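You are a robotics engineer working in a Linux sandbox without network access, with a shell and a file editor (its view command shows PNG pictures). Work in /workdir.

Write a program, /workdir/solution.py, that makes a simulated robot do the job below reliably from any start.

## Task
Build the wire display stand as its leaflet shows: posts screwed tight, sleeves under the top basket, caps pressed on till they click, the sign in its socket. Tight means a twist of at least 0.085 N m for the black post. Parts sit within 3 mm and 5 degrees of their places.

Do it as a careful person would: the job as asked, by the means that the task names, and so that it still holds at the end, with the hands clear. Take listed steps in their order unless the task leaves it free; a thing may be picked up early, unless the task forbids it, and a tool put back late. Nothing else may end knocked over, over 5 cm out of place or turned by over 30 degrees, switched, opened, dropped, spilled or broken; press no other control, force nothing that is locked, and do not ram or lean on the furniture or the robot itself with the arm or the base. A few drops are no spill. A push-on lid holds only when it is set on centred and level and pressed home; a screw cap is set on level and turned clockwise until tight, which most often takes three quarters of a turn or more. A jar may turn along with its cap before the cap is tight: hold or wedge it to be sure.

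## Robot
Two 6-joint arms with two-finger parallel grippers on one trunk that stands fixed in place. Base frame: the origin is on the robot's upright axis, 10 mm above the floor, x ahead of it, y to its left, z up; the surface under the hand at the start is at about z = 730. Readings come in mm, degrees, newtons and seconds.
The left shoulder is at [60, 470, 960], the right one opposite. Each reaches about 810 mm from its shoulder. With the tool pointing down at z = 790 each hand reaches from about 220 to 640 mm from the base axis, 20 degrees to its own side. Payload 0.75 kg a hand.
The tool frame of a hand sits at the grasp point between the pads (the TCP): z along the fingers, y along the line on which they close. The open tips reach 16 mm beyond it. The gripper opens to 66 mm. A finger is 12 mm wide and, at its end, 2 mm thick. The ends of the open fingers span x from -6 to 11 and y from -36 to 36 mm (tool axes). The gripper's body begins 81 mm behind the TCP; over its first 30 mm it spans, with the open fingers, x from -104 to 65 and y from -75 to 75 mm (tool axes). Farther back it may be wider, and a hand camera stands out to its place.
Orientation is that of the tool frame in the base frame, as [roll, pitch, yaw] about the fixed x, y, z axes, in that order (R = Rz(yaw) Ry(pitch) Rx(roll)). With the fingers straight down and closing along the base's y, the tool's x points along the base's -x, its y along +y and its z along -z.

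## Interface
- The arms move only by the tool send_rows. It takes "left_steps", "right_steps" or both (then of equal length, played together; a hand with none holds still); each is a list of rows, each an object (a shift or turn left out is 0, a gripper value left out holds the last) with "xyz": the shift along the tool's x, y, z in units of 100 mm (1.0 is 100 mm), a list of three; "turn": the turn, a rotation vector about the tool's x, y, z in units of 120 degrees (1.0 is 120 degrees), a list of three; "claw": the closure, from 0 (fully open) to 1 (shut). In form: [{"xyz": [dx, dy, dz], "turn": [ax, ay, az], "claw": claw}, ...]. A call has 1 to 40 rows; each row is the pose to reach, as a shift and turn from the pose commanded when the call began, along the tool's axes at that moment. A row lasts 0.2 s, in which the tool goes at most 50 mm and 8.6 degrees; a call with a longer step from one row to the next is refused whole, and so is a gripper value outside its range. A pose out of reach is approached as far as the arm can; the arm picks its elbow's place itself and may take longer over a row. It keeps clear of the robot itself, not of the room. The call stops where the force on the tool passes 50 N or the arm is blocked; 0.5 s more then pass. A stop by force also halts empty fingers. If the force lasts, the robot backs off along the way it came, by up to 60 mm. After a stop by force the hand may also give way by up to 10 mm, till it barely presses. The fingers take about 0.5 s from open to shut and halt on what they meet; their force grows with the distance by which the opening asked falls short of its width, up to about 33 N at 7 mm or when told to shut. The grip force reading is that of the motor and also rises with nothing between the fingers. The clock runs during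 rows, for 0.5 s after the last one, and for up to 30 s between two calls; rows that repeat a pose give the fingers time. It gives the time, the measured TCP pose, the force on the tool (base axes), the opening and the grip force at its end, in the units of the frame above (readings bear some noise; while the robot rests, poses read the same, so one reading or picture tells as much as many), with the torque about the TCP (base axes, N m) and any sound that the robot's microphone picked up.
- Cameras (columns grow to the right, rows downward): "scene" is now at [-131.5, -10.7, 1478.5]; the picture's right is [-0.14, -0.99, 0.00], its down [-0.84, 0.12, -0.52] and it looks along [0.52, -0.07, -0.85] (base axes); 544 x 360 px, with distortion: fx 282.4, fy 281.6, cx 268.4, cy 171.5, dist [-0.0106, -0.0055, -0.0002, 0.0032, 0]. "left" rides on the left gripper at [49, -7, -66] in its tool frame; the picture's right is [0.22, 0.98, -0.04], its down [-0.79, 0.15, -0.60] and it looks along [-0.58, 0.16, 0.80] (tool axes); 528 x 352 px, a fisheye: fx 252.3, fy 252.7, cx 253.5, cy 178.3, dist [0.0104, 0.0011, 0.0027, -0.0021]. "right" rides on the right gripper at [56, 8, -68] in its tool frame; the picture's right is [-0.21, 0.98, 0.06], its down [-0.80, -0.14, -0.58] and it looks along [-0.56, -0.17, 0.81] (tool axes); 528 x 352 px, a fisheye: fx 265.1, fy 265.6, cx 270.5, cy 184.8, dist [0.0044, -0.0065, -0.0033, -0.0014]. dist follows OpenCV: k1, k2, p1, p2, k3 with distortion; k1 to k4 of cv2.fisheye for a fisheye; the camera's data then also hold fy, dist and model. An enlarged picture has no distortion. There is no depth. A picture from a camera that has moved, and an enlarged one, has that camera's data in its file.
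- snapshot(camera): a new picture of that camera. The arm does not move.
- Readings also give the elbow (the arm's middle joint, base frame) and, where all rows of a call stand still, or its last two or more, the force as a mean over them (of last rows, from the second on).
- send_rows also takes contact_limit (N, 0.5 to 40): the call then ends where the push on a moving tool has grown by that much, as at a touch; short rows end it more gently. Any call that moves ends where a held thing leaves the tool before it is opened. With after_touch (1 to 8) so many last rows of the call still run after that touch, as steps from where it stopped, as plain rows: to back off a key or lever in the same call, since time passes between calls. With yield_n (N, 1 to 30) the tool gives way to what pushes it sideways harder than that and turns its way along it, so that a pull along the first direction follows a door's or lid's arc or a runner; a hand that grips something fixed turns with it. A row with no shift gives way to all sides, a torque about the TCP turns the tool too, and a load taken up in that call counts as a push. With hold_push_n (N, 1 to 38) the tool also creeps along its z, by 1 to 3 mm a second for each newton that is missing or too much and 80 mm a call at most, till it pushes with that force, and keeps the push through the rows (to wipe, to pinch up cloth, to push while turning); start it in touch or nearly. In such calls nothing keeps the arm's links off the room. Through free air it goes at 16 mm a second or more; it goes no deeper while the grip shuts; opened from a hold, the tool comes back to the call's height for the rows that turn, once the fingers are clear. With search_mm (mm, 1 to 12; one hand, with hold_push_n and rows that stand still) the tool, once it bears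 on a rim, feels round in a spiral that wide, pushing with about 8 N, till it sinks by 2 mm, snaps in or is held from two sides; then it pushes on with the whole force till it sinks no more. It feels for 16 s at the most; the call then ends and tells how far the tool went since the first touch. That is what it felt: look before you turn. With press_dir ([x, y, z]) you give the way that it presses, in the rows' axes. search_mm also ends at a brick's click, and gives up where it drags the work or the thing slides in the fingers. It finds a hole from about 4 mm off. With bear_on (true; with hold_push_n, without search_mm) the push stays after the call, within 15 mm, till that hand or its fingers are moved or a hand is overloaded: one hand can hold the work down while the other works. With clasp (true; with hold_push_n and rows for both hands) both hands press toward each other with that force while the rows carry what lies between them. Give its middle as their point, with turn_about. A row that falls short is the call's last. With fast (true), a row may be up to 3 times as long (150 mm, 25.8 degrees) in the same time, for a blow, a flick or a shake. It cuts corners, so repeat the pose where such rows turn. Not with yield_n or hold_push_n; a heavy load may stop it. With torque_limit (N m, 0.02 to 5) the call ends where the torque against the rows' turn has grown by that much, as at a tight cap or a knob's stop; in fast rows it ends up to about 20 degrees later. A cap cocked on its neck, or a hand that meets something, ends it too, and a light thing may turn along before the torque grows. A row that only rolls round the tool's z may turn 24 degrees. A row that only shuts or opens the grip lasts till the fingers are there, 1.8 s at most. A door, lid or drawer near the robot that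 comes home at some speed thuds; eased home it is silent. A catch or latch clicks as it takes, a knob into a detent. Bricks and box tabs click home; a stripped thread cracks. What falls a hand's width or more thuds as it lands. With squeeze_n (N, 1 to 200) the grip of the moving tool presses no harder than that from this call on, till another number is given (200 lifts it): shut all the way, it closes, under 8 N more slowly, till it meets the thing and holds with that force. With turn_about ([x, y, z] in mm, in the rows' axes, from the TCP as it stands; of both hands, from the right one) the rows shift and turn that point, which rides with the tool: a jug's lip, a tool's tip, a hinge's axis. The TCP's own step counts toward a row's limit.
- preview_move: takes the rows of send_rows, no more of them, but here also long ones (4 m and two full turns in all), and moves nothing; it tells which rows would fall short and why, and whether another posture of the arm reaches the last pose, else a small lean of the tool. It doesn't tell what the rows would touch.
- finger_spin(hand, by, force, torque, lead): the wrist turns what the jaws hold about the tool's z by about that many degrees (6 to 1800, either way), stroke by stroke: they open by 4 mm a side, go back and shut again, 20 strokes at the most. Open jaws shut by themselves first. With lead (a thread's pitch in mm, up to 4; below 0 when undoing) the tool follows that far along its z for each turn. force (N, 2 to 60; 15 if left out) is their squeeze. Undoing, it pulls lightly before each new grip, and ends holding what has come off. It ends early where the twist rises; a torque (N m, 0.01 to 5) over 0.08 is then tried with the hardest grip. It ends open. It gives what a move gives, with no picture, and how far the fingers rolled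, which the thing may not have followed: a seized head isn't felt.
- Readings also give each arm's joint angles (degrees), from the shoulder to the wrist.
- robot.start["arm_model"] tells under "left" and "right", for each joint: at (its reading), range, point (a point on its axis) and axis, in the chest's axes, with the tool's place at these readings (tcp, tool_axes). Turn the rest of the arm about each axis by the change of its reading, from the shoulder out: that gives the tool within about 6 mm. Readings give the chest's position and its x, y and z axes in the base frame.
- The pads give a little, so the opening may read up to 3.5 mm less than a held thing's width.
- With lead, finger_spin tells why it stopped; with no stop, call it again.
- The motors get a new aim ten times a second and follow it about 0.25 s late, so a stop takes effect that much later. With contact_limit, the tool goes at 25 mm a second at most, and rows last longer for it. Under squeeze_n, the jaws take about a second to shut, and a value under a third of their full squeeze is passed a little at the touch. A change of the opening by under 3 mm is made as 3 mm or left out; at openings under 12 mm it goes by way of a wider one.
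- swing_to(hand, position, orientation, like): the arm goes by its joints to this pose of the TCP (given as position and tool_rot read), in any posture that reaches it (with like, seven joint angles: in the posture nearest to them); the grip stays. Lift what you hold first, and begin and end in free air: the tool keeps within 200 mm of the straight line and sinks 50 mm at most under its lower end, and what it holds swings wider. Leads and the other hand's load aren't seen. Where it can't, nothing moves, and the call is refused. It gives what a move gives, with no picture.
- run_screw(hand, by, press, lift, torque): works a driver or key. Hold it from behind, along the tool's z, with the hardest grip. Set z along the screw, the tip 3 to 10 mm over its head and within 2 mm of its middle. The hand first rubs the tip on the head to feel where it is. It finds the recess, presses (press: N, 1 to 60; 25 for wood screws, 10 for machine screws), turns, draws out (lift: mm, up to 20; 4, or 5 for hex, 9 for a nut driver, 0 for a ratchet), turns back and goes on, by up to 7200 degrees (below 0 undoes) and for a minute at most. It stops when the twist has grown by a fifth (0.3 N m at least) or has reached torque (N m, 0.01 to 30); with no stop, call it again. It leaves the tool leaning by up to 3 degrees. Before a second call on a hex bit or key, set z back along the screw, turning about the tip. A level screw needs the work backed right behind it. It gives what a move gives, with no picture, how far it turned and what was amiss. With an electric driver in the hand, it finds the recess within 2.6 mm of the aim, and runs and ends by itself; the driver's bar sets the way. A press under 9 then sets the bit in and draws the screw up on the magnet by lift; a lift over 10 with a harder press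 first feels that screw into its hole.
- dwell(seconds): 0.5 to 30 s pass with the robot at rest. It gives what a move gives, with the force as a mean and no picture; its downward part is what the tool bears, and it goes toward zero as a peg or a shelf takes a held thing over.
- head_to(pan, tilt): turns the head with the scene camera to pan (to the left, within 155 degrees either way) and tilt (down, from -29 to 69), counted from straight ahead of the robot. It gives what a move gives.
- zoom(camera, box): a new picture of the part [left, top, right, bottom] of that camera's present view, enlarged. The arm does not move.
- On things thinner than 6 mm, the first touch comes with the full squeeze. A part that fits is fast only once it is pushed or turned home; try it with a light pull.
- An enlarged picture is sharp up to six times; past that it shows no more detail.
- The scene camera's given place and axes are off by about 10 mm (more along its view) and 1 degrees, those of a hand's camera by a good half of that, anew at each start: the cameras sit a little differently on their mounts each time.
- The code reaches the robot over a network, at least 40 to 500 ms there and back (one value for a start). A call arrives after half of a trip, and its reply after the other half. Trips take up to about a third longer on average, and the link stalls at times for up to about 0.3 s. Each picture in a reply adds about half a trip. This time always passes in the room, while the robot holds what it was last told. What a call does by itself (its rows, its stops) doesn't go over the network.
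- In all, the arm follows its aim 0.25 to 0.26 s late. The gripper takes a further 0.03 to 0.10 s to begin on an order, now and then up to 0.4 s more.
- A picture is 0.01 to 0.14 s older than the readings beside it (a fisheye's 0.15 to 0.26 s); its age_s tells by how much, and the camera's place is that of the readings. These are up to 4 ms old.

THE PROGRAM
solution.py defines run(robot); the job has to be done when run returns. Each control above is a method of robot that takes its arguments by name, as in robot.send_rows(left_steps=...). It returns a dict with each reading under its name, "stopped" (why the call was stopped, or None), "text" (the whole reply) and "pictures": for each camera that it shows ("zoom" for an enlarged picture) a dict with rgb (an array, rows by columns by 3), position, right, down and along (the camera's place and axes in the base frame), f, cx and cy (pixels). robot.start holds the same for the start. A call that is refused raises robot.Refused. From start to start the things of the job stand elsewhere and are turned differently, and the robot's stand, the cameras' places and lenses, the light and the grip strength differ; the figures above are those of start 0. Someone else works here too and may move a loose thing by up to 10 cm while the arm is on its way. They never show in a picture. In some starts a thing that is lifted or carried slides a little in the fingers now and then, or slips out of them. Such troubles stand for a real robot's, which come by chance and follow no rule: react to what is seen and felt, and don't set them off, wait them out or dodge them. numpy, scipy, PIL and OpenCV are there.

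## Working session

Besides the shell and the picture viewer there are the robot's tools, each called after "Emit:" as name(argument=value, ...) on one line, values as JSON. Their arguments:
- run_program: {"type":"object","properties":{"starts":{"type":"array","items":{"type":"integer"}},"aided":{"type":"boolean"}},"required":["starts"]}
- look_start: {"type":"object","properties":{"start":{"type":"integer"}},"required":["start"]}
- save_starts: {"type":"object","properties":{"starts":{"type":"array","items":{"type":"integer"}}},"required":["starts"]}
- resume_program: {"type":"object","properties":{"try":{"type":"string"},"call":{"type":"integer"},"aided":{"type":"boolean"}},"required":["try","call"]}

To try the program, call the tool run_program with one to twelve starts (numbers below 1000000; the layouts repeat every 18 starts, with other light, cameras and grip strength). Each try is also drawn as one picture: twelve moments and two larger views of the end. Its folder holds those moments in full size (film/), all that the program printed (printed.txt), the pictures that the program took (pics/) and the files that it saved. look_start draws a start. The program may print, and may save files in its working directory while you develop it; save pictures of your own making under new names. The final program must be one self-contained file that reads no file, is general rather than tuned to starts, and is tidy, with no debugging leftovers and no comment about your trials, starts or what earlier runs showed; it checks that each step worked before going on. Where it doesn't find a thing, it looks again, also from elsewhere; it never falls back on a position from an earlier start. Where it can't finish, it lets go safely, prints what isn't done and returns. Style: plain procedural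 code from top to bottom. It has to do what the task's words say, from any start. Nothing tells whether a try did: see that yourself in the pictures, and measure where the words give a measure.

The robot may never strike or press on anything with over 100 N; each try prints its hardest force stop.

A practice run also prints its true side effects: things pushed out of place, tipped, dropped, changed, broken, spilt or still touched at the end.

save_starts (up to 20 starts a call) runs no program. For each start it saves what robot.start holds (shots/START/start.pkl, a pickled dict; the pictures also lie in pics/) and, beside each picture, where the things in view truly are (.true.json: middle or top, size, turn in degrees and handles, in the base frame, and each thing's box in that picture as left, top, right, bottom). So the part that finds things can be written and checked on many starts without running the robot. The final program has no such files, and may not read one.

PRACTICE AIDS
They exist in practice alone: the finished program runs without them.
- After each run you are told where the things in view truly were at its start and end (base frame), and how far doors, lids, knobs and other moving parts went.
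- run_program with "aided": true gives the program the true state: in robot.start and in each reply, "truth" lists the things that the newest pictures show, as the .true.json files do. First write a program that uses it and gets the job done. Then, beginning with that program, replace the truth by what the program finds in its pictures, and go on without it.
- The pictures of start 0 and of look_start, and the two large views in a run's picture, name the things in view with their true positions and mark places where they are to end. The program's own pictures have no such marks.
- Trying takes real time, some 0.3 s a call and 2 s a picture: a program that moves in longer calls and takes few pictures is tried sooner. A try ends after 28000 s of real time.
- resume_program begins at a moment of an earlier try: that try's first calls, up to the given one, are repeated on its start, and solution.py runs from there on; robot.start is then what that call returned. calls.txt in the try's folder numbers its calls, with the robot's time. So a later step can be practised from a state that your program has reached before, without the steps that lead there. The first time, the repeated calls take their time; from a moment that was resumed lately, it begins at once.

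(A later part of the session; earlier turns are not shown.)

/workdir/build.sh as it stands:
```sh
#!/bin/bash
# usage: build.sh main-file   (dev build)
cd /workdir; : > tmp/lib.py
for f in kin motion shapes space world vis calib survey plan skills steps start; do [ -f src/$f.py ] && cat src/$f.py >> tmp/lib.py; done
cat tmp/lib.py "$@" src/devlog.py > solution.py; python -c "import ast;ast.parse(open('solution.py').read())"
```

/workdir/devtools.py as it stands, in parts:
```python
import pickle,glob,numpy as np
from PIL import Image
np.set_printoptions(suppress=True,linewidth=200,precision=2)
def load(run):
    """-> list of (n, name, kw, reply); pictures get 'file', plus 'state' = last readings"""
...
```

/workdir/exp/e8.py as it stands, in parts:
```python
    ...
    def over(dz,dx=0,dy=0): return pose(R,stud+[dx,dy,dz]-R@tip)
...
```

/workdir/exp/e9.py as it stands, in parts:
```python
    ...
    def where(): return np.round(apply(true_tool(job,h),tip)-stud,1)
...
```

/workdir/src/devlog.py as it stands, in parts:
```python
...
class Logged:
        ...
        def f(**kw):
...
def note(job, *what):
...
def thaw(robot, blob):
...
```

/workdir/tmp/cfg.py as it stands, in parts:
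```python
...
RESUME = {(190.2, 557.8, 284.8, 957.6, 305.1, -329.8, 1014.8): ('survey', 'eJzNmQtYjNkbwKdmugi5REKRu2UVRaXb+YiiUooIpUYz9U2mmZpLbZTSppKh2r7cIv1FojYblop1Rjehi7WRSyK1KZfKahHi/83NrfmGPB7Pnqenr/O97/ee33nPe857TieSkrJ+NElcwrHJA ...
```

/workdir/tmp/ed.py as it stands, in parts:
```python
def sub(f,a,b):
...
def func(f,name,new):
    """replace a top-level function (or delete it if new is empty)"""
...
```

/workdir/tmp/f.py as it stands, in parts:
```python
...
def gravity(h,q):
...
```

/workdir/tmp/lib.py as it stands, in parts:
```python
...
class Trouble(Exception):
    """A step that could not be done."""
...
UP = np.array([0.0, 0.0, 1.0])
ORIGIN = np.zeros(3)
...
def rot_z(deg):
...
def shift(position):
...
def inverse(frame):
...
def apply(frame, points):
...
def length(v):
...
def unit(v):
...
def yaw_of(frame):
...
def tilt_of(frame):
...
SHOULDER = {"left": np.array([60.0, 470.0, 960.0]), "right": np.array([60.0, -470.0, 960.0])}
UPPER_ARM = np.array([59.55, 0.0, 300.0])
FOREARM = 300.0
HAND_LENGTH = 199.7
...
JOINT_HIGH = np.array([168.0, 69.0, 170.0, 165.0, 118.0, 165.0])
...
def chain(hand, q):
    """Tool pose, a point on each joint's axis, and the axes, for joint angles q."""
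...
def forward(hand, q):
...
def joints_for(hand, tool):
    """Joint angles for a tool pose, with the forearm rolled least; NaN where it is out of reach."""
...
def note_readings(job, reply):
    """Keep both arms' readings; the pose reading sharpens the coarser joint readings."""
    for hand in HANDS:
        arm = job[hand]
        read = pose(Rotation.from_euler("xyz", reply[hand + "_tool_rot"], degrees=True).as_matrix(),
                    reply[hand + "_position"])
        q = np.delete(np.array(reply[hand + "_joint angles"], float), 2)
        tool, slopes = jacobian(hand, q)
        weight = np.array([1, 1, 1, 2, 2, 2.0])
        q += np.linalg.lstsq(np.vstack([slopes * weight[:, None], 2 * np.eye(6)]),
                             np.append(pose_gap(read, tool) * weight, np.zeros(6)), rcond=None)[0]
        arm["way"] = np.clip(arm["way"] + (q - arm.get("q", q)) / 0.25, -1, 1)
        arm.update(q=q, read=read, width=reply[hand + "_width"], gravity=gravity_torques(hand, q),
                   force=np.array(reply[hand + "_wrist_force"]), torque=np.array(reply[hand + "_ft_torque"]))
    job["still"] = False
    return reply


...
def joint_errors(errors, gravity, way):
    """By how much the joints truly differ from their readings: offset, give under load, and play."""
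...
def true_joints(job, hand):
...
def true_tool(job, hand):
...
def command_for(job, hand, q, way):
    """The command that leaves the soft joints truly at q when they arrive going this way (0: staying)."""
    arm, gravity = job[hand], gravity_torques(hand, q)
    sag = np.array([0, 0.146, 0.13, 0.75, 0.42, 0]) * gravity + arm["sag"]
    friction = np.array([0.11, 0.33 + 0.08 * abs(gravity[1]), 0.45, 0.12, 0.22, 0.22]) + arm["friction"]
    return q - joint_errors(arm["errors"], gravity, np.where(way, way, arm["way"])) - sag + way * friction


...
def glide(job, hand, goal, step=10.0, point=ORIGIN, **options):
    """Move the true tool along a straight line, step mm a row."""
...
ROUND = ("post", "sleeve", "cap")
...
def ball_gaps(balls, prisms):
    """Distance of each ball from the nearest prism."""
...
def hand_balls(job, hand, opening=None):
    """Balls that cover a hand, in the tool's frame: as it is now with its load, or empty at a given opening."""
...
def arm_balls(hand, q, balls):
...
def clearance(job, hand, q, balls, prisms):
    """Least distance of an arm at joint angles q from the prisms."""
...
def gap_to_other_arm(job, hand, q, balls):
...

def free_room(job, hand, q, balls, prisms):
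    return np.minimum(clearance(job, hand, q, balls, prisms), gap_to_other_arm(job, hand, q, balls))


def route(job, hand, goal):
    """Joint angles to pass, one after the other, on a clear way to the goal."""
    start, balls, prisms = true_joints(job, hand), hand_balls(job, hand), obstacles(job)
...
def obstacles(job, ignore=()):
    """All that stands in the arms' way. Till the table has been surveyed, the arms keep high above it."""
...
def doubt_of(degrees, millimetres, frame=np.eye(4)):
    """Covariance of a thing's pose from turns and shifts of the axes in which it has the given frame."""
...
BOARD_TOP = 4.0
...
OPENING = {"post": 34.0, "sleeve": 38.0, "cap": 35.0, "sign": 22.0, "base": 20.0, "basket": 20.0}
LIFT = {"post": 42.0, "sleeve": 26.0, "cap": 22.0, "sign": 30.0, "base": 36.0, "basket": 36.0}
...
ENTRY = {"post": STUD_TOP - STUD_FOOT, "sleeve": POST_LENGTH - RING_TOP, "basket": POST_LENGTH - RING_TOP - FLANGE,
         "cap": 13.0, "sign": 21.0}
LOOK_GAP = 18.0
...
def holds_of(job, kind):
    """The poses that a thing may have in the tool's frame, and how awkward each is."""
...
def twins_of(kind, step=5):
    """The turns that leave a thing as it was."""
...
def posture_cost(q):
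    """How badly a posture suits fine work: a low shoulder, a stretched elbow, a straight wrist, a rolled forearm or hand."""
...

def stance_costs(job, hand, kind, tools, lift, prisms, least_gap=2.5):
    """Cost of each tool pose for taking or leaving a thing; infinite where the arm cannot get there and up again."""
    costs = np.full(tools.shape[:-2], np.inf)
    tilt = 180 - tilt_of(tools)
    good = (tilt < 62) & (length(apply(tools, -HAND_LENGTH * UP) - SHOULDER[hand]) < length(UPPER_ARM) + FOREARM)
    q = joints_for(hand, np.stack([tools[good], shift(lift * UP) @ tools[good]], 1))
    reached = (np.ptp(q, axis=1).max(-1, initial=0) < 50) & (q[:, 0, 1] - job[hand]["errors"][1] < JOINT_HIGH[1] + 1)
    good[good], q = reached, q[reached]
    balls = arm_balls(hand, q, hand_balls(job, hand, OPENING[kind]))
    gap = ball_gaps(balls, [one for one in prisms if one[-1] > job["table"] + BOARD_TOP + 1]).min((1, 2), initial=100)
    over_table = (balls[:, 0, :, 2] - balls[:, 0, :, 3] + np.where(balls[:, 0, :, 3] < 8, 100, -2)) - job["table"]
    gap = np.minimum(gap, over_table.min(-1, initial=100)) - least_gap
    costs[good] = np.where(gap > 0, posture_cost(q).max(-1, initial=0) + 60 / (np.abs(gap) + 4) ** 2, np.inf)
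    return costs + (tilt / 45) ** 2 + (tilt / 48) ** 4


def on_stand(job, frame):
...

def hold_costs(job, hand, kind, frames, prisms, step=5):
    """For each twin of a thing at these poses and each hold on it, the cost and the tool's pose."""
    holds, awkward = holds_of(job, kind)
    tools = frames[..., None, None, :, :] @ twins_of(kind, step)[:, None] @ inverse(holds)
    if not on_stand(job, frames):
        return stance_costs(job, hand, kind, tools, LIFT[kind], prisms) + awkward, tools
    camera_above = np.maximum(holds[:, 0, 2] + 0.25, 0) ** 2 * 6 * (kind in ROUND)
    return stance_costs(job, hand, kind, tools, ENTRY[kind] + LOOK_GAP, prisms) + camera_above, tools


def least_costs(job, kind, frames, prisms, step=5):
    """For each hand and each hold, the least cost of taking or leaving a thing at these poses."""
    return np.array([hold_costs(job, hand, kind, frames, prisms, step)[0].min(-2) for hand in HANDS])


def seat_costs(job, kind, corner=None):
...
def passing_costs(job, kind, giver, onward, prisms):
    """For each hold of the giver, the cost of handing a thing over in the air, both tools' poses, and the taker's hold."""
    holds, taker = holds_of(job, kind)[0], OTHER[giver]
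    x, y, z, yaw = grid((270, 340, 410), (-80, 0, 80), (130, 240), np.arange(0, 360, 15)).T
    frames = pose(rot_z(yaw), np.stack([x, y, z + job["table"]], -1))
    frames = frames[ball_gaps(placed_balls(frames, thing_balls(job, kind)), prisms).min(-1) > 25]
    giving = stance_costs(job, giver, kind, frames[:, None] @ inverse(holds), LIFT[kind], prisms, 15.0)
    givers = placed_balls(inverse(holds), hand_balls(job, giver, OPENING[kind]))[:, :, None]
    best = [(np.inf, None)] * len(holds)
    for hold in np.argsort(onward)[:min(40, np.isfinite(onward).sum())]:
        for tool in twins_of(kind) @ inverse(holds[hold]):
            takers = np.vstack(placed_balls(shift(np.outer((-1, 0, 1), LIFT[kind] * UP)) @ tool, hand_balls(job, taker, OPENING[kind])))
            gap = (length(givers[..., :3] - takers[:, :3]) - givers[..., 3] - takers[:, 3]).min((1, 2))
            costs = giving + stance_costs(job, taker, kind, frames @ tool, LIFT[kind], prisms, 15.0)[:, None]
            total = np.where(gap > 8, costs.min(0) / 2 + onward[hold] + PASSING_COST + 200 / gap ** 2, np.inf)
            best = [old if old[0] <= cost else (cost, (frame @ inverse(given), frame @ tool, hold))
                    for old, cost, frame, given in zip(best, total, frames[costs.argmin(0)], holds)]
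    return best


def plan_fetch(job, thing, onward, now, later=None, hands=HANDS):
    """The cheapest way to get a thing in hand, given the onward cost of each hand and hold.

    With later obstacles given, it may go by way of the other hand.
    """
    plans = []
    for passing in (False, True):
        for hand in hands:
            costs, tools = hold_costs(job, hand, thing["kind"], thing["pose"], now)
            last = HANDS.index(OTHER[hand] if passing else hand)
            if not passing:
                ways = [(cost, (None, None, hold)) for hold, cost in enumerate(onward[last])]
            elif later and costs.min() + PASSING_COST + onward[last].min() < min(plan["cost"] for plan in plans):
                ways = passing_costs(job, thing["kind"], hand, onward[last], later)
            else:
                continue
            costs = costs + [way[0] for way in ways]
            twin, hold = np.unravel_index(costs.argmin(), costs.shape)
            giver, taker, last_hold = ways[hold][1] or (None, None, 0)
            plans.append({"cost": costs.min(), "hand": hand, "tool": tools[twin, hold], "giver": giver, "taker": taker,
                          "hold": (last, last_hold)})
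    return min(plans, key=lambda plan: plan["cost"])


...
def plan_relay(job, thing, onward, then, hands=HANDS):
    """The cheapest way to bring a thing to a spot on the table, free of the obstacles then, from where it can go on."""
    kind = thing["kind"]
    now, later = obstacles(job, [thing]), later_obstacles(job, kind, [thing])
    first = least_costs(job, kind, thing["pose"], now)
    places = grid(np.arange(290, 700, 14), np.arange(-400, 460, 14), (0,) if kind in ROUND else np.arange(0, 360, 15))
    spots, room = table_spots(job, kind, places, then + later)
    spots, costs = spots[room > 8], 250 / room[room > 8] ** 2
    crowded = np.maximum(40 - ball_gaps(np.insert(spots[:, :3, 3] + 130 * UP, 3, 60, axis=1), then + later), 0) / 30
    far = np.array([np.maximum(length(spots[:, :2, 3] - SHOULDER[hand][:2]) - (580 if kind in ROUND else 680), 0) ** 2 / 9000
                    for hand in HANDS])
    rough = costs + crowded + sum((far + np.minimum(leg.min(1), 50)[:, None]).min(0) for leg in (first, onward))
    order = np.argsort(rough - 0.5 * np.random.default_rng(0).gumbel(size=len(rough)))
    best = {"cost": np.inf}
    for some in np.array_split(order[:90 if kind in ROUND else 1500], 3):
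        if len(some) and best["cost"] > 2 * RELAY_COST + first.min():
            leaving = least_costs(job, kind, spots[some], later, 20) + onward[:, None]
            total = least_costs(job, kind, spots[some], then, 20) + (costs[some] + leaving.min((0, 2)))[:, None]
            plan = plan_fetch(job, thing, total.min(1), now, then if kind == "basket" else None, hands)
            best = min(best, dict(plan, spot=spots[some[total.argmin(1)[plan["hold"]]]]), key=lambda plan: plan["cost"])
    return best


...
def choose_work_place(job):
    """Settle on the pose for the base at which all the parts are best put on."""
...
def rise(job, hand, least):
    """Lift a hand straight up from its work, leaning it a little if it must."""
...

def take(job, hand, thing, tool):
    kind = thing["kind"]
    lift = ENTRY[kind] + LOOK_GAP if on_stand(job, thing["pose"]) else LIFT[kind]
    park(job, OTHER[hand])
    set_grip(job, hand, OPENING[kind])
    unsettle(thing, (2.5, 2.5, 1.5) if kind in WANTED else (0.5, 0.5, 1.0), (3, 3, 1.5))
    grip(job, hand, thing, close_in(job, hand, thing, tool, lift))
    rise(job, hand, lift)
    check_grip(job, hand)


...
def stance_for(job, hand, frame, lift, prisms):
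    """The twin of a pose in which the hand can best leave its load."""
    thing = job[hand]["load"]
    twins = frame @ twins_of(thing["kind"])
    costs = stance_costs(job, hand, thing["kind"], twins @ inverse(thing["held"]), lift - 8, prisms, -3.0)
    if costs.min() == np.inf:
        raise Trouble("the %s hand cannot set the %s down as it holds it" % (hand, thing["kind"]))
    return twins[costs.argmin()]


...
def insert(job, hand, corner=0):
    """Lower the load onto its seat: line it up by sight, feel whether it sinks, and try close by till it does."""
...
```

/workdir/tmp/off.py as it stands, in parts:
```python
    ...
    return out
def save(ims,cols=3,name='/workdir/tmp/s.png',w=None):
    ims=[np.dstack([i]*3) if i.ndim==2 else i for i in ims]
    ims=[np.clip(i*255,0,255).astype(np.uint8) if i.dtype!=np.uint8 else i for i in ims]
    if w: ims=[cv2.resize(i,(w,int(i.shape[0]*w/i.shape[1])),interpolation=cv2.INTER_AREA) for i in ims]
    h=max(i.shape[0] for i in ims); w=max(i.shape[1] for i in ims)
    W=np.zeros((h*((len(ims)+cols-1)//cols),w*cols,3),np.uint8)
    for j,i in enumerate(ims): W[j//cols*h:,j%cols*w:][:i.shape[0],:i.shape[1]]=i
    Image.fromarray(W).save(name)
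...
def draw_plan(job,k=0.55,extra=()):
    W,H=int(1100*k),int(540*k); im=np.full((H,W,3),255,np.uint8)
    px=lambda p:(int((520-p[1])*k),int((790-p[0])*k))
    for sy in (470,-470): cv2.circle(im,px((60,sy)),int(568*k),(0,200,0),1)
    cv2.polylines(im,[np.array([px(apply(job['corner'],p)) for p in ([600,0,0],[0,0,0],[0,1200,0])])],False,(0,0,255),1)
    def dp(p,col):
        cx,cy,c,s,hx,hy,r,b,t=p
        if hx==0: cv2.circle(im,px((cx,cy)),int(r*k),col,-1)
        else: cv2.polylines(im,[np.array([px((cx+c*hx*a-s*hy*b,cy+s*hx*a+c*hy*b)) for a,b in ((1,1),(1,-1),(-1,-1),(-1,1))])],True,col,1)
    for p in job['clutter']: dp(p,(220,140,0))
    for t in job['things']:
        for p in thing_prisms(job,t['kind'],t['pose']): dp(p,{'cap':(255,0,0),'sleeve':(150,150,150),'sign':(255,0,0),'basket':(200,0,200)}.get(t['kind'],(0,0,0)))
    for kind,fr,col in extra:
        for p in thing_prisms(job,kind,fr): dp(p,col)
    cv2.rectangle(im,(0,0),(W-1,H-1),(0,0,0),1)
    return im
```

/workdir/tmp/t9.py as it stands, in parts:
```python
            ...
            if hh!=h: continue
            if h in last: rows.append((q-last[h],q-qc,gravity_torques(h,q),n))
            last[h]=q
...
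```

```bash
cd /workdir/tmp && cat > e.py <<'E'
from ed import *
func('motion','gravity_torques','''
WEIGHT = {"base": 0.52, "basket": 0.38, "post": 0.03, "sleeve": 0.0, "cap": 0.0, "sign": 0.0}
SHOULDER_STRENGTH = 11.3        # N m of gravity against which a shoulder still rises


def gravity_torques(hand, q, kg=0.0, centre=ORIGIN):
    """What each joint bears of the arm's weight and of a load, whose centre is given in the tool's frame."""
    tool, points, axes = chain(hand, q)
    shoulder, elbow, wrist = (points[..., k, :] for k in (1, 2, 3))
    masses = ((0.8, 0.35 * shoulder + 0.65 * elbow, 2), (0.75, (elbow + wrist) / 2, 3),
              (0.8, apply(tool, [-15.0, 0.0, -115.0]), 6), (kg, (tool @ shift(centre))[..., :3, 3], 6))
    return sum(-9.81e-3 * kg * np.cross(axes, place[..., None, :] - points)[..., 2] * (np.arange(6) < joints)
               for kg, place, joints in masses)


def burden(job, hand, q):
    load = job[hand]["load"]
    return gravity_torques(hand, q, WEIGHT[load["kind"]], load["held"][:3, 3]) if load else gravity_torques(hand, q)
''')
sub('motion','gravity=gravity_torques(hand, q),','gravity=burden(job, hand, q),')
sub('motion','arm, gravity = job[hand], gravity_torques(hand, q)','arm, gravity = job[hand], burden(job, hand, q)')
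sub('motion','[0, 0.146, 0.13, 0.75, 0.42, 0]','[0, 0.155, 0.125, 0.75, 0.42, 0]')
sub('motion','0.33 + 0.08 * abs(gravity[1]), 0.45,','0.34 + 0.068 * abs(gravity[1]), 0.3 + 0.055 * abs(gravity[2]),')
func('space','free_room','''
def free_room(job, hand, q, balls, prisms):
    """Least distance of an arm from the prisms and the other arm; a reach too long for the load counts as a wall."""
    strength = 100 * (SHOULDER_STRENGTH - burden(job, hand, q)[..., 1])
    return np.min([clearance(job, hand, q, balls, prisms), gap_to_other_arm(job, hand, q, balls), strength], axis=0)
''')
func('plan','stance_costs','''
def stance_costs(job, hand, kind, frames, holds, lift, prisms, least_gap=2.5):
    """Cost of taking or leaving a thing at these poses in these holds; infinite where the arm cannot get there and up again."""
    tools = frames @ inverse(holds)
    costs = np.full(tools.shape[:-2], np.inf)
    tilt = 180 - tilt_of(tools)
    good = (tilt < 62) & (length(apply(tools, -HAND_LENGTH * UP) - SHOULDER[hand]) < length(UPPER_ARM) + FOREARM)
    q = joints_for(hand, np.stack([tools[good], shift(lift * UP) @ tools[good]], 1))
    reached = (np.ptp(q, axis=1).max(-1, initial=0) < 50) & (q[:, 0, 1] - job[hand]["errors"][1] < JOINT_HIGH[1] + 1)
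    good[good], q = reached, q[reached]
    balls = arm_balls(hand, q, hand_balls(job, hand, OPENING[kind]))
    gap = ball_gaps(balls, [one for one in prisms if one[-1] > job["table"] + BOARD_TOP + 1]).min((1, 2), initial=100)
    over_table = (balls[:, 0, :, 2] - balls[:, 0, :, 3] + np.where(balls[:, 0, :, 3] < 8, 100, -2)) - job["table"]
    gap = np.minimum(gap, over_table.min(-1, initial=100)) - least_gap
    spare = SHOULDER_STRENGTH - gravity_torques(hand, q[:, 0], WEIGHT[kind], np.broadcast_to(holds, tools.shape)[good][:, :3, 3])[:, 1]
    strain = np.maximum(1 - spare, 0) if kind == "base" else np.where(spare > least_gap / 20, np.maximum(1 - spare, 0) ** 2, np.inf)
    costs[good] = np.where(gap > 0, posture_cost(q).max(-1, initial=0) + strain + 60 / (np.abs(gap) + 4) ** 2, np.inf)
    return costs + (tilt / 45) ** 2 + (tilt / 48) ** 4
''')
func('plan','hold_costs','''
def hold_costs(job, hand, kind, frames, prisms, step=5):
    """For each twin of a thing at these poses and each hold on it, the cost of taking or leaving it there."""
    holds, awkward = holds_of(job, kind)
    twins = frames[..., None, None, :, :] @ twins_of(kind, step)[:, None]
    if not on_stand(job, frames):
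        return stance_costs(job, hand, kind, twins, holds, LIFT[kind], prisms) + awkward
    camera_above = np.maximum(holds[:, 0, 2] + 0.25, 0) ** 2 * 6 * (kind in ROUND)
    return stance_costs(job, hand, kind, twins, holds, ENTRY[kind] + LOOK_GAP, prisms) + camera_above
''')
sub('plan','prisms, step)[0].min(-2)','prisms, step).min(-2)')
sub('plan','frames[:, None] @ inverse(holds), LIFT','frames[:, None], holds, LIFT')
sub('plan','kind, frames @ tool, LIFT','kind, frames, inverse(tool), LIFT')
sub('plan','costs, tools = hold_costs(','costs = hold_costs(')
sub('plan','''            plans.append({"cost": costs.min(), "hand": hand, "tool": tools[twin, hold], "giver": giver, "taker": taker,
                          "hold": (last, last_hold)})''','''            tool = thing["pose"] @ twins_of(thing["kind"])[twin] @ inverse(holds_of(job, thing["kind"])[0][hold])
            plans.append({"cost": costs.min(), "hand": hand, "tool": tool, "giver": giver, "taker": taker, "hold": (last, last_hold)})''')
sub('skills','twins @ inverse(thing["held"]), lift - 8','twins, thing["held"], lift - 8')
sub('skills','def take(job, hand, thing, tool):','''def nearer_pose(job, hand):
    """Where to slide a load along the table, if it is too heavy to be lifted so far out."""
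    steps = np.arange(0, 240, 8.0)
    tools = shift(rot_z(np.arange(100, 261, 8.0))[:, None, :, 0] * steps[:, None]) @ true_tool(job, hand)
    q = joints_for(hand, tools)
    room = np.nan_to_num(clearance(job, hand, q, hand_balls(job, hand), obstacles(job)[1:]), nan=-1000)
    lack = np.maximum.accumulate(np.minimum(room[0, 0] + steps / 8, 20) - room, axis=1)
    cost = np.where(burden(job, hand, q)[..., 1] < SHOULDER_STRENGTH - 0.2, steps + 10 * lack, np.inf)
    best = np.unravel_index(cost.argmin(), cost.shape)
    note(job, "draw in", steps[best[1]], 100 + 8 * best[0], room[best[0], :best[1] + 1].min())  #dev
    if cost.min() > 500:
        raise Trouble("there is no room to draw the %s nearer" % job[hand]["load"]["kind"])
    return tools[best]


def take(job, hand, thing, tool):''')
sub('skills','''tool, lift))
    rise(job, hand, lift)''','''tool, lift))
    if burden(job, hand, true_joints(job, hand))[1] > SHOULDER_STRENGTH:
        glide(job, hand, shift(3 * UP) @ nearer_pose(job, hand), 5.0, learn=False)
    rise(job, hand, lift)''')
E
python e.py; cd ..; ./build.sh; cat tmp/t7.py
```

```text
from off import *
J=pickle.load(open('tmp/jobs.pkl','rb')); ims=[]
def d(p):
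    if not np.isfinite(p['cost']): return '--'
    return '%s%s%.0f/%d'%(p['hand'][0],'>' if p['giver'] is not None else '',p['cost'],180-tilt_of(p['tool']))
for s,job in J.items():
    if len(sys.argv)>1 and str(s) not in sys.argv: continue
    t0=time.time(); choose_work_place(job); f=job['work']; o=[]; ex=[('base',f,(0,160,160))]; old=[(t,t['pose']) for t in job['things']]
    sg=things_of(job,'sign')[0]; P=later_obstacles(job,'sign',job['things'])
    o+=['sign',d(plan_fetch(job,sg,seat_costs(job,'sign'),P,P))]
    o+=['post']+['%.0f'%c for _,k,c in pairings(job,'post',[0,3,1,2][:len(things_of(job,'post'))])]
    for kind in ('sleeve','cap'):
        o.append(kind)
        for part,k,c in pairings(job,kind,range(4)):
            inway=ball_gaps(placed_balls(part['pose'],thing_balls(job,kind)),thing_prisms(job,'basket',f)).min()<8
            if c>1.5*RELAY_COST or inway:
                p=plan_relay(job,part,seat_costs(job,kind,k),obstacles(job,[part])); o.append('%.0f%s:%s'%(c,'*'*int(inway),d(p)))
                if p['cost']<c or inway and p['cost']<np.inf: part['pose']=p['spot']; ex.append((kind,p['spot'],(0,0,255) if kind=='sleeve' else (255,150,0)))
            else: o.append('%.0f'%c)
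    fixed=obstacles(job,things_of(job,'base','basket')); b=plan_fetch(job,job['base'],least_costs(job,'base',f,fixed),fixed); o+=['base',d(b)]
    p=plan_relay(job,job['basket'],seat_costs(job,'basket'),fixed+thing_prisms(job,'base',f),[OTHER[b['hand']]])
    print(s,f[:2,3].round(),yaw_of(f).round(),tilt_of(f).round(1),*o,'basket',d(p),'%.0fs'%(time.time()-t0),flush=True)
    for t,q in old: t['pose']=q
    ims.append(draw_plan(job,0.3,ex+([('basket',p['spot'],(120,120,255))] if p['cost']<np.inf else [])))
save(ims,5,'/workdir/tmp/s%s.png'%(sys.argv+[''])[1])
```

```bash
cd /workdir && python - <<'E'
s=open('tmp/t7.py').read()
s=s.replace("    p=plan_relay(job,job['basket']","""    h=b['hand']; arm=job[h]; keep=dict(arm); B=job['base']; B['held']=inverse(b['tool'])@B['pose']; B['state']=job['basket']['state']='held'; arm['load']=B
    arm['q']=joints_for(h,b['tool'])-joint_errors(arm['errors'],arm['gravity'],arm['way']); o.append('%.1f'%burden(job,h,true_joints(job,h))[1])
    lib.note=lambda job,*a: o.extend(['%.0f'%w for w in a[1:]])
    try: nearer_pose(job,h)
    except Trouble: o.append('NODRAG')
    arm.update(keep); B['state']=job['basket']['state']='loose'
    p=plan_relay(job,job['basket']""")
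open('tmp/t7.py','w').write(s)
E
(python tmp/t7.py 0 1 2 3 4 5 6 7 8 > tmp/o1.txt 2>&1 & python tmp/t7.py 9 10 11 12 13 14 15 16 17 > tmp/o2.txt 2>&1; wait); cat tmp/o1.txt tmp/o2.txt
```

```text
0 [420.  32.] -100.0 0.0 sign r5/36 post 0 0 2 0 sleeve inf:-- 2 3 5 cap 2 5 inf:l4/36 1 base l5/20 12.9 96 172 3 basket r>13/36 17s
1 [414.  44.] -95.0 0.0 sign -- post 0 0 2 0 sleeve 8:r13/48 2 inf*:l1/4 2 cap 1 inf:r9/12 1 5 base l5/24 13.2 120 180 30 basket -- 14s
2 [408. 194.] -95.0 0.0 sign l5/40 post 0 0 0 sleeve 1 4*:l0/0 1 3 cap 6 4 inf:-- 1 base l3/12 12.8 88 156 21 basket -- 8s
3 [378.  50.] -95.0 0.0 sign r3/32 post 1 0 0 0 sleeve 7 4 1 1 cap 6 1 4 1 base l3/12 12.6 72 148 43 basket r>6/19 12s
4 [366.   2.] -90.0 0.0 sign r1/20 post 0 1 3 0 sleeve 3 1 0 1 cap 1 3 1 2 base l4/16 13.0 168 196 35 basket r>5/4 10s
5 [384. -10.] -95.0 0.0 sign r1/20 post 0 0 3 1 sleeve 1 1 4 1 cap 4 5 3 1 base r4/20 13.1 104 228 -12 basket -- 6s
6 [420.  62.] -110.0 0.0 sign r3/32 post 0 0 0 1 sleeve 4 0 7 4 cap inf*:l1/0 3 1 2 base l4/16 12.9 128 188 -4 basket -- 8s
7 [408.  26.] -95.0 0.0 sign r3/32 post 3 1 0 0 sleeve 7 1 3 2 cap 3 3 5 1 base l3/12 12.4 96 196 38 basket r>6/12 8s
8 [ 426. -196.] -80.0 1.1 sign r1/12 post 2 2 1 4 sleeve 3 0 1 1 cap inf*:r1/0 2 2 2 base r3/8 12.7 80 188 -13 basket -- 7s
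9 [384.  44.] -95.0 0.0 sign r3/32 post 0 0 1 0 sleeve 2 7 1 2 cap 1 2 inf*:l1/8 4 base l3/8 12.7 80 148 22 basket -- 8s
10 [390.   2.] -90.0 0.0 sign r2/28 post 0 1 3 0 sleeve 2 4 0 2 cap 1 3 3 2 base l4/20 13.0 112 172 3 basket -- 5s
11 [408.  14.] -100.0 0.0 sign r2/28 post 0 1 3 0 sleeve 1 3 5 1 cap 8:l1/0 4 1 1 base l4/16 12.9 168 196 15 basket r>15/4 14s
12 [402.  92.] -115.0 0.0 sign r5/32 post 0 0 0 0 sleeve 6 3 0 2 cap 1 inf:l1/0 inf:r1/0 2 base l3/8 12.7 112 188 22 basket -- 13s
13 [414. 188.] -95.0 0.0 sign -- post 0 0 0 0 sleeve 2 2 4 1 cap 2 4 1 9:r1/0 base l3/12 12.8 120 188 14 basket -- 11s
14 [420.  32.] -95.0 0.0 sign r>11/32 post 1 0 0 3 sleeve 8*:l1/16 4 2 4 cap 1 3 4 inf:r11/19 base l3/16 13.0 112 180 40 basket r>11/36 21s
15 [396.  74.] -105.0 0.0 sign r3/32 post 1 0 0 0 sleeve 2 inf:r5/23 inf:r4/20 0 cap 7 1 0 2 base l4/16 12.9 96 164 -12 basket -- 7s
16 [378.  -4.] -95.0 0.0 sign r1/20 post 0 1 0 2 sleeve 2 4 1 1 cap 7 2 1 1 base r3/8 12.5 80 180 -11 basket -- 10s
17 [390.  14.] -95.0 0.0 sign r2/28 post 0 1 0 3 sleeve 0 3 5 2 cap 0 6 3 2 base l3/12 12.6 104 188 14 basket -- 15s
```

```bash
cd /workdir && cat > exp/e14.py <<'E'


def run(robot):
    key = min(RESUME, key=lambda k: abs(k[0] - robot.start["t"]) + np.abs(np.array(k[1:]) - (list(robot.start["left_position"]) + list(robot.start["right_position"]))).sum())
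    job = thaw(robot, base64.b64decode(RESUME[key][1])); note_readings(job, robot.start)
    for t in job["things"]: t.setdefault("doubt", doubt_of(0.3, 1.0))
    b = job["basket"]; now = obstacles(job, [b])
    plan = plan_fetch(job, b, np.zeros((2, len(holds_of(job, "basket")[0]))), now, None, ["right"])
    h = "right"; arm = job[h]
    take(job, h, b, plan["tool"])
    def say(t): note(job, t, arm["q"][1:3], (arm["q"] - arm["aim"])[1:5], gravity_torques(h, arm["q"])[1], arm["gravity"][1], arm["read"][:3, 3], arm["force"], arm["torque"])
    t0 = shift(150 * UP) @ plan["tool"]
    glide(job, h, t0)
    way = unit((t0[:3, 3] - SHOULDER[h]) * [1, 1, 0])
    for d in range(-40, 200, 20):
        t = shift(way * d) @ t0
        if np.isnan(joints_for(h, t)[0]): break
        glide(job, h, t, learn=False)
        glide(job, h, shift(-25 * UP) @ t, 4, learn=False); say("down")
        glide(job, h, shift(10 * UP) @ t, 4, learn=False); say("up  ")
        if (arm["q"] - arm["aim"])[1] > 4.2: break
E
python mk.py base 022_start10:survey 022_start11:survey 022_start16:survey 022_start17:survey; ./build.sh tmp/cfg.py exp/e14.py
```

```text
022_start10 call 163
022_start11 call 139
022_start16 call 132
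022_start17 call 194
```

Emit:
resume_program(try="022_start10", call=163)

```text
start 10: the program ran to its end; ended at 249 s after 34 calls; force stops 0; side effects: rack basket is still touched; picture: runs/025_start10/film.png
truly, at the start (base frame, mm): stand base middle [595.0, 23.0, 770.0], turned -90.0 degrees; top basket middle [415.0, 7.0, 750.0], turned -85.0 degrees; price sign middle [561.0, -214.0, 779.0], turned -81.0 degrees; tapered sleeve middle [649.0, -133.0, 751.0], turned 158.0 degrees; tapered sleeve middle [674.0, -209.0, 751.0], turned -18.0 degrees; tapered sleeve middle [545.0, -306.0, 751.0], turned 118.0 degrees; tapered sleeve middle [482.0, -254.0, 754.0], turned 50.0 degrees; black post middle [462.0, 270.0, 815.0], turned 25.0 degrees; post cap middle [444.0, -229.0, 750.0], turned 56.0 degrees; black post middle [512.0, 250.0, 815.0], turned 102.0 degrees; post cap middle [347.0, -248.0, 746.0], turned 101.0 degrees; black post middle [561.0, 230.0, 815.0], turned -110.0 degrees; post cap middle [483.0, -144.0, 746.0], turned 95.0 degrees; black post middle [611.0, 210.0, 815.0], turned 105.0 degrees; post cap middle [658.0, -256.0, 746.0], turned -144.0 degrees; post holder middle [536.0, 240.0, 753.0], turned -112.0 degrees
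truly, at the end (base frame, mm): stand base middle [595.0, 23.0, 770.0], turned -90.0 degrees; top basket middle [457.0, 50.0, 905.0], turned -85.0 degrees; price sign middle [561.0, -214.0, 779.0], turned -81.0 degrees; tapered sleeve middle [649.0, -133.0, 751.0], turned 158.0 degrees; tapered sleeve middle [545.0, -306.0, 751.0], turned 118.0 degrees; tapered sleeve middle [482.0, -254.0, 754.0], turned 50.0 degrees; black post middle [462.0, 270.0, 815.0], turned 25.0 degrees; post cap middle [444.0, -229.0, 750.0], turned 56.0 degrees; black post middle [512.0, 250.0, 815.0], turned 102.0 degrees; post cap middle [347.0, -248.0, 746.0], turned 101.0 degrees; black post middle [561.0, 230.0, 815.0], turned -110.0 degrees; post cap middle [483.0, -144.0, 746.0], turned 95.0 degrees; black post middle [611.0, 210.0, 815.0], turned 105.0 degrees; post cap middle [658.0, -256.0, 746.0], turned -144.0 degrees; cork parts board middle [497.0, -224.0, 747.0], turned -69.0 degrees; red tray middle [385.0, 424.0, 744.0], turned -83.0 degrees
real 59 s, cpu 1 s
```

```bash
cd /workdir && cat runs/025_start10/notes.txt; cd tmp; python - <<'E'
from off import *
for q in ([40.68,50.35,66.02,-20.19,52.61,49.32],[41.82,47.24,70.73,-21.22,51.01,51.08],[43.56,43.77,75.,-22.27,49.69,51.55],[46.08,39.93,82.18,-24.14,47.4,56.1]):
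    q=np.array(q); t=forward('left',q); c=apply(inverse(t),t[:3,3]+[0,-105,-20]); print(gravity_torques('left',q)[1],gravity_torques('left',q,.52,c)[1])
E
```

```text
6   fit 6 basket 0.69 633 [ 0.   -0.05 -0.37] [ 0.03 -0.69 -1.24]
9   fit 9 basket 0.62 588 [ 0.32 -0.02  0.15] [-0.53  0.55  0.47]
13 close in basket [ 0.01  0.04 -0.07]
14 grip right basket 3.40 [-0.01  0.    0.07]
18 down [28.02 84.63] [0.57 0.06 0.09 0.51] 7.24 9.30 [ 397.2 -127.3  882.1] [1.1 1.1 0.4] [-0.39  0.1   0.  ]
19 up   [25.58 81.16] [ 2.36  0.85 -0.1   0.07] 7.16 9.22 [ 398.  -126.2  919.3] [ 2.1  3.9 -6.2] [-0.26 -0.08  0.03]
21 down [31.52 78.47] [ 0.4   0.29 -0.04  0.3 ] 7.59 9.72 [ 411.2 -113.1  882.8] [ 0.1 -0.5 -0.7] [-0.47  0.14  0.02]
22 up   [29.61 74.48] [ 2.56  0.72 -0.03  0.27] 7.54 9.67 [ 412.1 -112.2  919.1] [ 2.8  2.3 -7.1] [-0.08 -0.14 -0.02]
24 down [35.69 71.29] [ 0.62  0.11 -0.01  0.23] 7.97 10.17 [426.6 -98.8 882.1] [ 1.3  1.1 -0.2] [-0.49  0.12  0.05]
25 up   [33.82 67.28] [2.64 0.76 0.1  0.06] 7.91 10.12 [426.8 -97.8 919.1] [ 1.5  1.2 -8.2] [-0.17 -0.23  0.  ]
27 down [39.94 63.59] [0.54 0.27 0.09 0.33] 8.32 10.60 [440.  -85.1 882.3] [0.7 1.  1.2] [-0.46  0.1   0.  ]
28 up   [38.2  59.79] [ 2.44  1.52 -0.13 -0.4 ] 8.27 10.55 [440.1 -84.8 918. ] [ 2.7  2.5 -7.5] [-0.08 -0.14  0.  ]
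30 down [45.05 54.31] [ 0.69  0.17 -0.05  0.27] 8.70 11.06 [454.4 -70.3 881.8] [1.  0.7 0.5] [-0.45  0.12  0.02]
31 up   [44.06 48.99] [2.93 0.62 0.02 0.36] 8.68 11.04 [454.8 -70.1 919. ] [ 1.9  2.5 -7.7] [-0.18 -0.23  0.  ]
33 down [51.5  42.11] [ 0.99 -0.37  0.01  0.63] 9.09 11.52 [468.9 -55.7 882. ] [0.1 0.8 1.3] [-0.46  0.14 -0.02]
34 up   [51.48 35.41] [ 1.03  0.52 -0.03  0.29] 9.09 11.52 [468.7 -55.5 917.3] [-11.1 -11.6  -4.5] [-0.13 -0.12  0.  ]
8.789619194371104 12.09884356294138
8.57804053663082 11.836541965038101
8.356654479118363 11.576909158150517
7.994013532709123 11.111624854011804
```

```bash
cd /workdir
python - <<'E'
import sys; sys.path.insert(0,'tmp')
from off import *
J=pickle.load(open('tmp/jobs.pkl','rb')); ims=[]
for s,job in J.items():
    choose_work_place(job)
    im=draw_plan(job,0.45,[('base',job['work'],(0,160,160))]); cv2.putText(im,str(s),(4,20),0,0.7,(0,0,0),2); ims.append(im)
save(ims,4,'/workdir/tmp/s.png')
E
```

```text
(no output)
```

View /workdir/tmp/s.png

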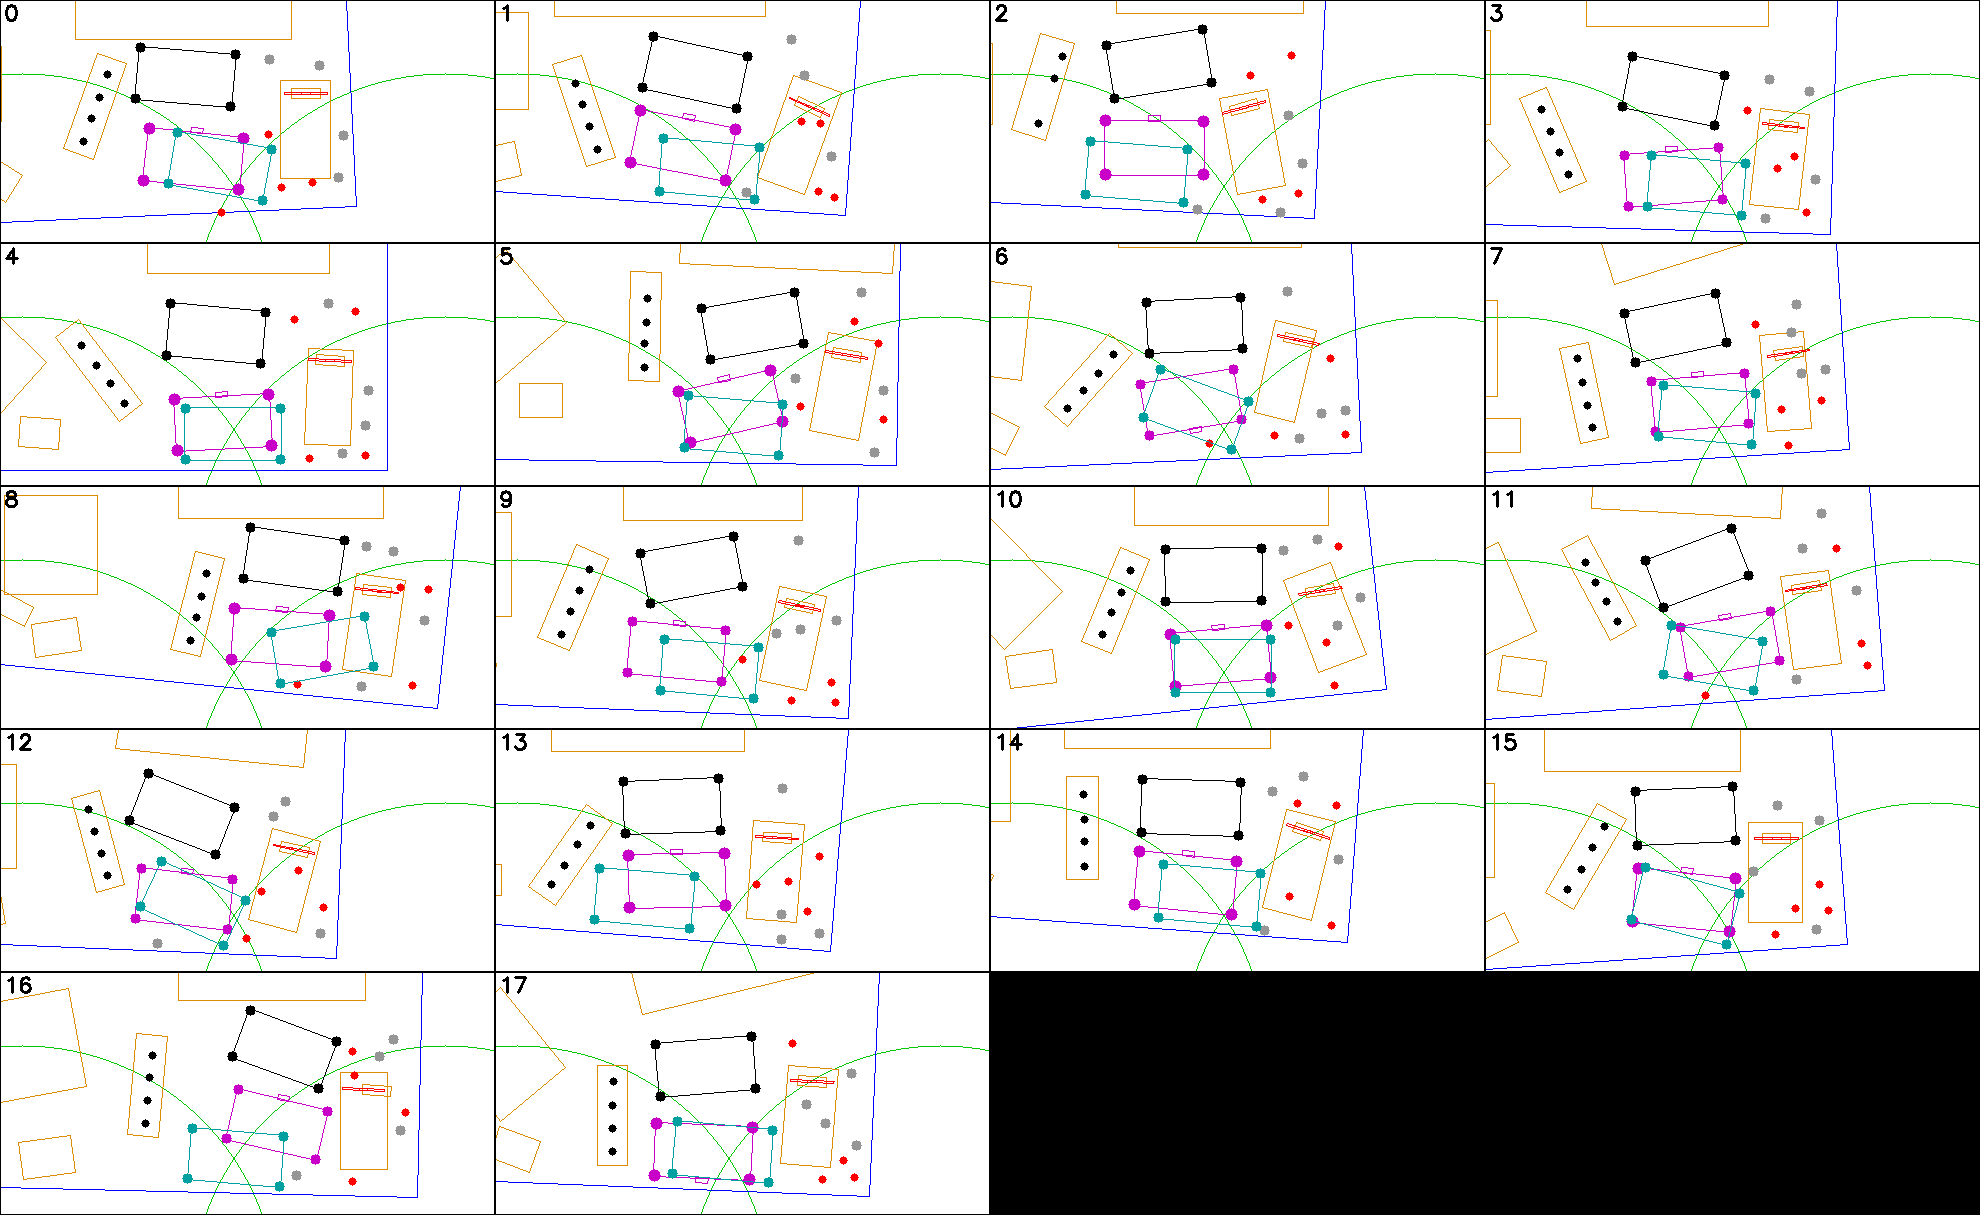

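```bash
cd /workdir && cat > tmp/t10.py <<'E'
from off import *
J=pickle.load(open('tmp/jobs.pkl','rb')); ims=[]
def d(p):
    if not np.isfinite(p['cost']): return '--'
    return '%s%s%.0f/%d'%(p['hand'][0],'>' if p['giver'] is not None else '',p['cost'],180-tilt_of(p['tool']))
for s,job in J.items():
    if len(sys.argv)>1 and str(s) not in sys.argv: continue
    t0=time.time(); choose_work_place(job); f=job['work']; ex=[('base',f,(0,160,160))]; B=job['basket']
    on=seat_costs(job,'basket'); first=least_costs(job,'basket',B['pose'],obstacles(job,[B]))
    p=plan_relay(job,B,on,obstacles(job,[B]))
    print(s,f[:2,3].round(),yaw_of(f).round(),'first',first.min(1),'seat',on.min(1),'basket',d(p),'%.0fs'%(time.time()-t0),flush=True)
    im=draw_plan(job,0.3,ex+([('basket',p['spot'],(120,120,255))] if p['cost']<np.inf else []));cv2.putText(im,str(s),(4,20),0,0.7,(0,0,0),2); ims.append(im)
save(ims,5,'/workdir/tmp/s%s.png'%(sys.argv+[''])[1])
E
sed -i 's/W,H=int(1100\*k)/W,H=int(1200*k)/; s/(520-p\[1\])/(660-p[1])/' tmp/off.py
cd tmp; python - <<'E'
from ed import *
sub('plan','np.arange(-400, 460, 14)','np.arange(-400, 560, 14)')
E
cd ..; ./build.sh; cat > both.sh <<'E'
(python tmp/$1 0 1 2 3 4 5 6 7 8 > tmp/o1.txt 2>&1 & python tmp/$1 9 10 11 12 13 14 15 16 17 > tmp/o2.txt 2>&1; wait); cat tmp/o1.txt tmp/o2.txt
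python -c "
from PIL import Image; import numpy as np
Image.fromarray(np.vstack([np.array(Image.open('tmp/s%d.png'%k)) for k in (0,9)])).save('tmp/s.png')" 2>/dev/null
E
chmod +x both.sh; ./both.sh t10.py
```

```text
0 [420.  32.] -100.0 first [0.08 2.75] seat [0.09 0.27] basket -- 2s
1 [414.  44.] -95.0 first [0.15  inf] seat [0.09 0.28] basket -- 1s
2 [408. 194.] -95.0 first [0.07  inf] seat [0.07  inf] basket -- 2s
3 [378.  50.] -95.0 first [0.08 1.6 ] seat [0.07 0.29] basket -- 3s
4 [366.   2.] -90.0 first [0.12 0.17] seat [0.05 0.07] basket -- 3s
5 [384. -10.] -95.0 first [0.22 0.26] seat [0.12 0.07] basket -- 3s
6 [420.  62.] -110.0 first [0.2  1.74] seat [0.07 0.53] basket -- 2s
7 [408.  26.] -95.0 first [0.12 0.79] seat [0.07 0.19] basket l11/32 2s
8 [ 426. -196.] -80.0 first [inf 0.1] seat [ inf 0.12] basket -- 3s
9 [384.  44.] -95.0 first [0.08  inf] seat [0.07 0.24] basket -- 3s
10 [390.   2.] -90.0 first [0.14 0.16] seat [0.09 0.12] basket -- 3s
11 [408.  14.] -100.0 first [0.46 0.16] seat [0.11 0.2 ] basket -- 3s
12 [402.  92.] -115.0 first [0.12  inf] seat [0.07 1.18] basket -- 2s
13 [414. 188.] -95.0 first [0.09  inf] seat [0.09  inf] basket -- 1s
14 [420.  32.] -95.0 first [0.08 2.66] seat [0.08 0.26] basket -- 1s
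15 [396.  74.] -105.0 first [0.08 0.96] seat [0.07 0.39] basket -- 2s
16 [378.  -4.] -95.0 first [ inf 0.08] seat [0.09 0.07] basket -- 3s
17 [390.  14.] -95.0 first [0.41 0.4 ] seat [0.06 0.17] basket -- 3s
```

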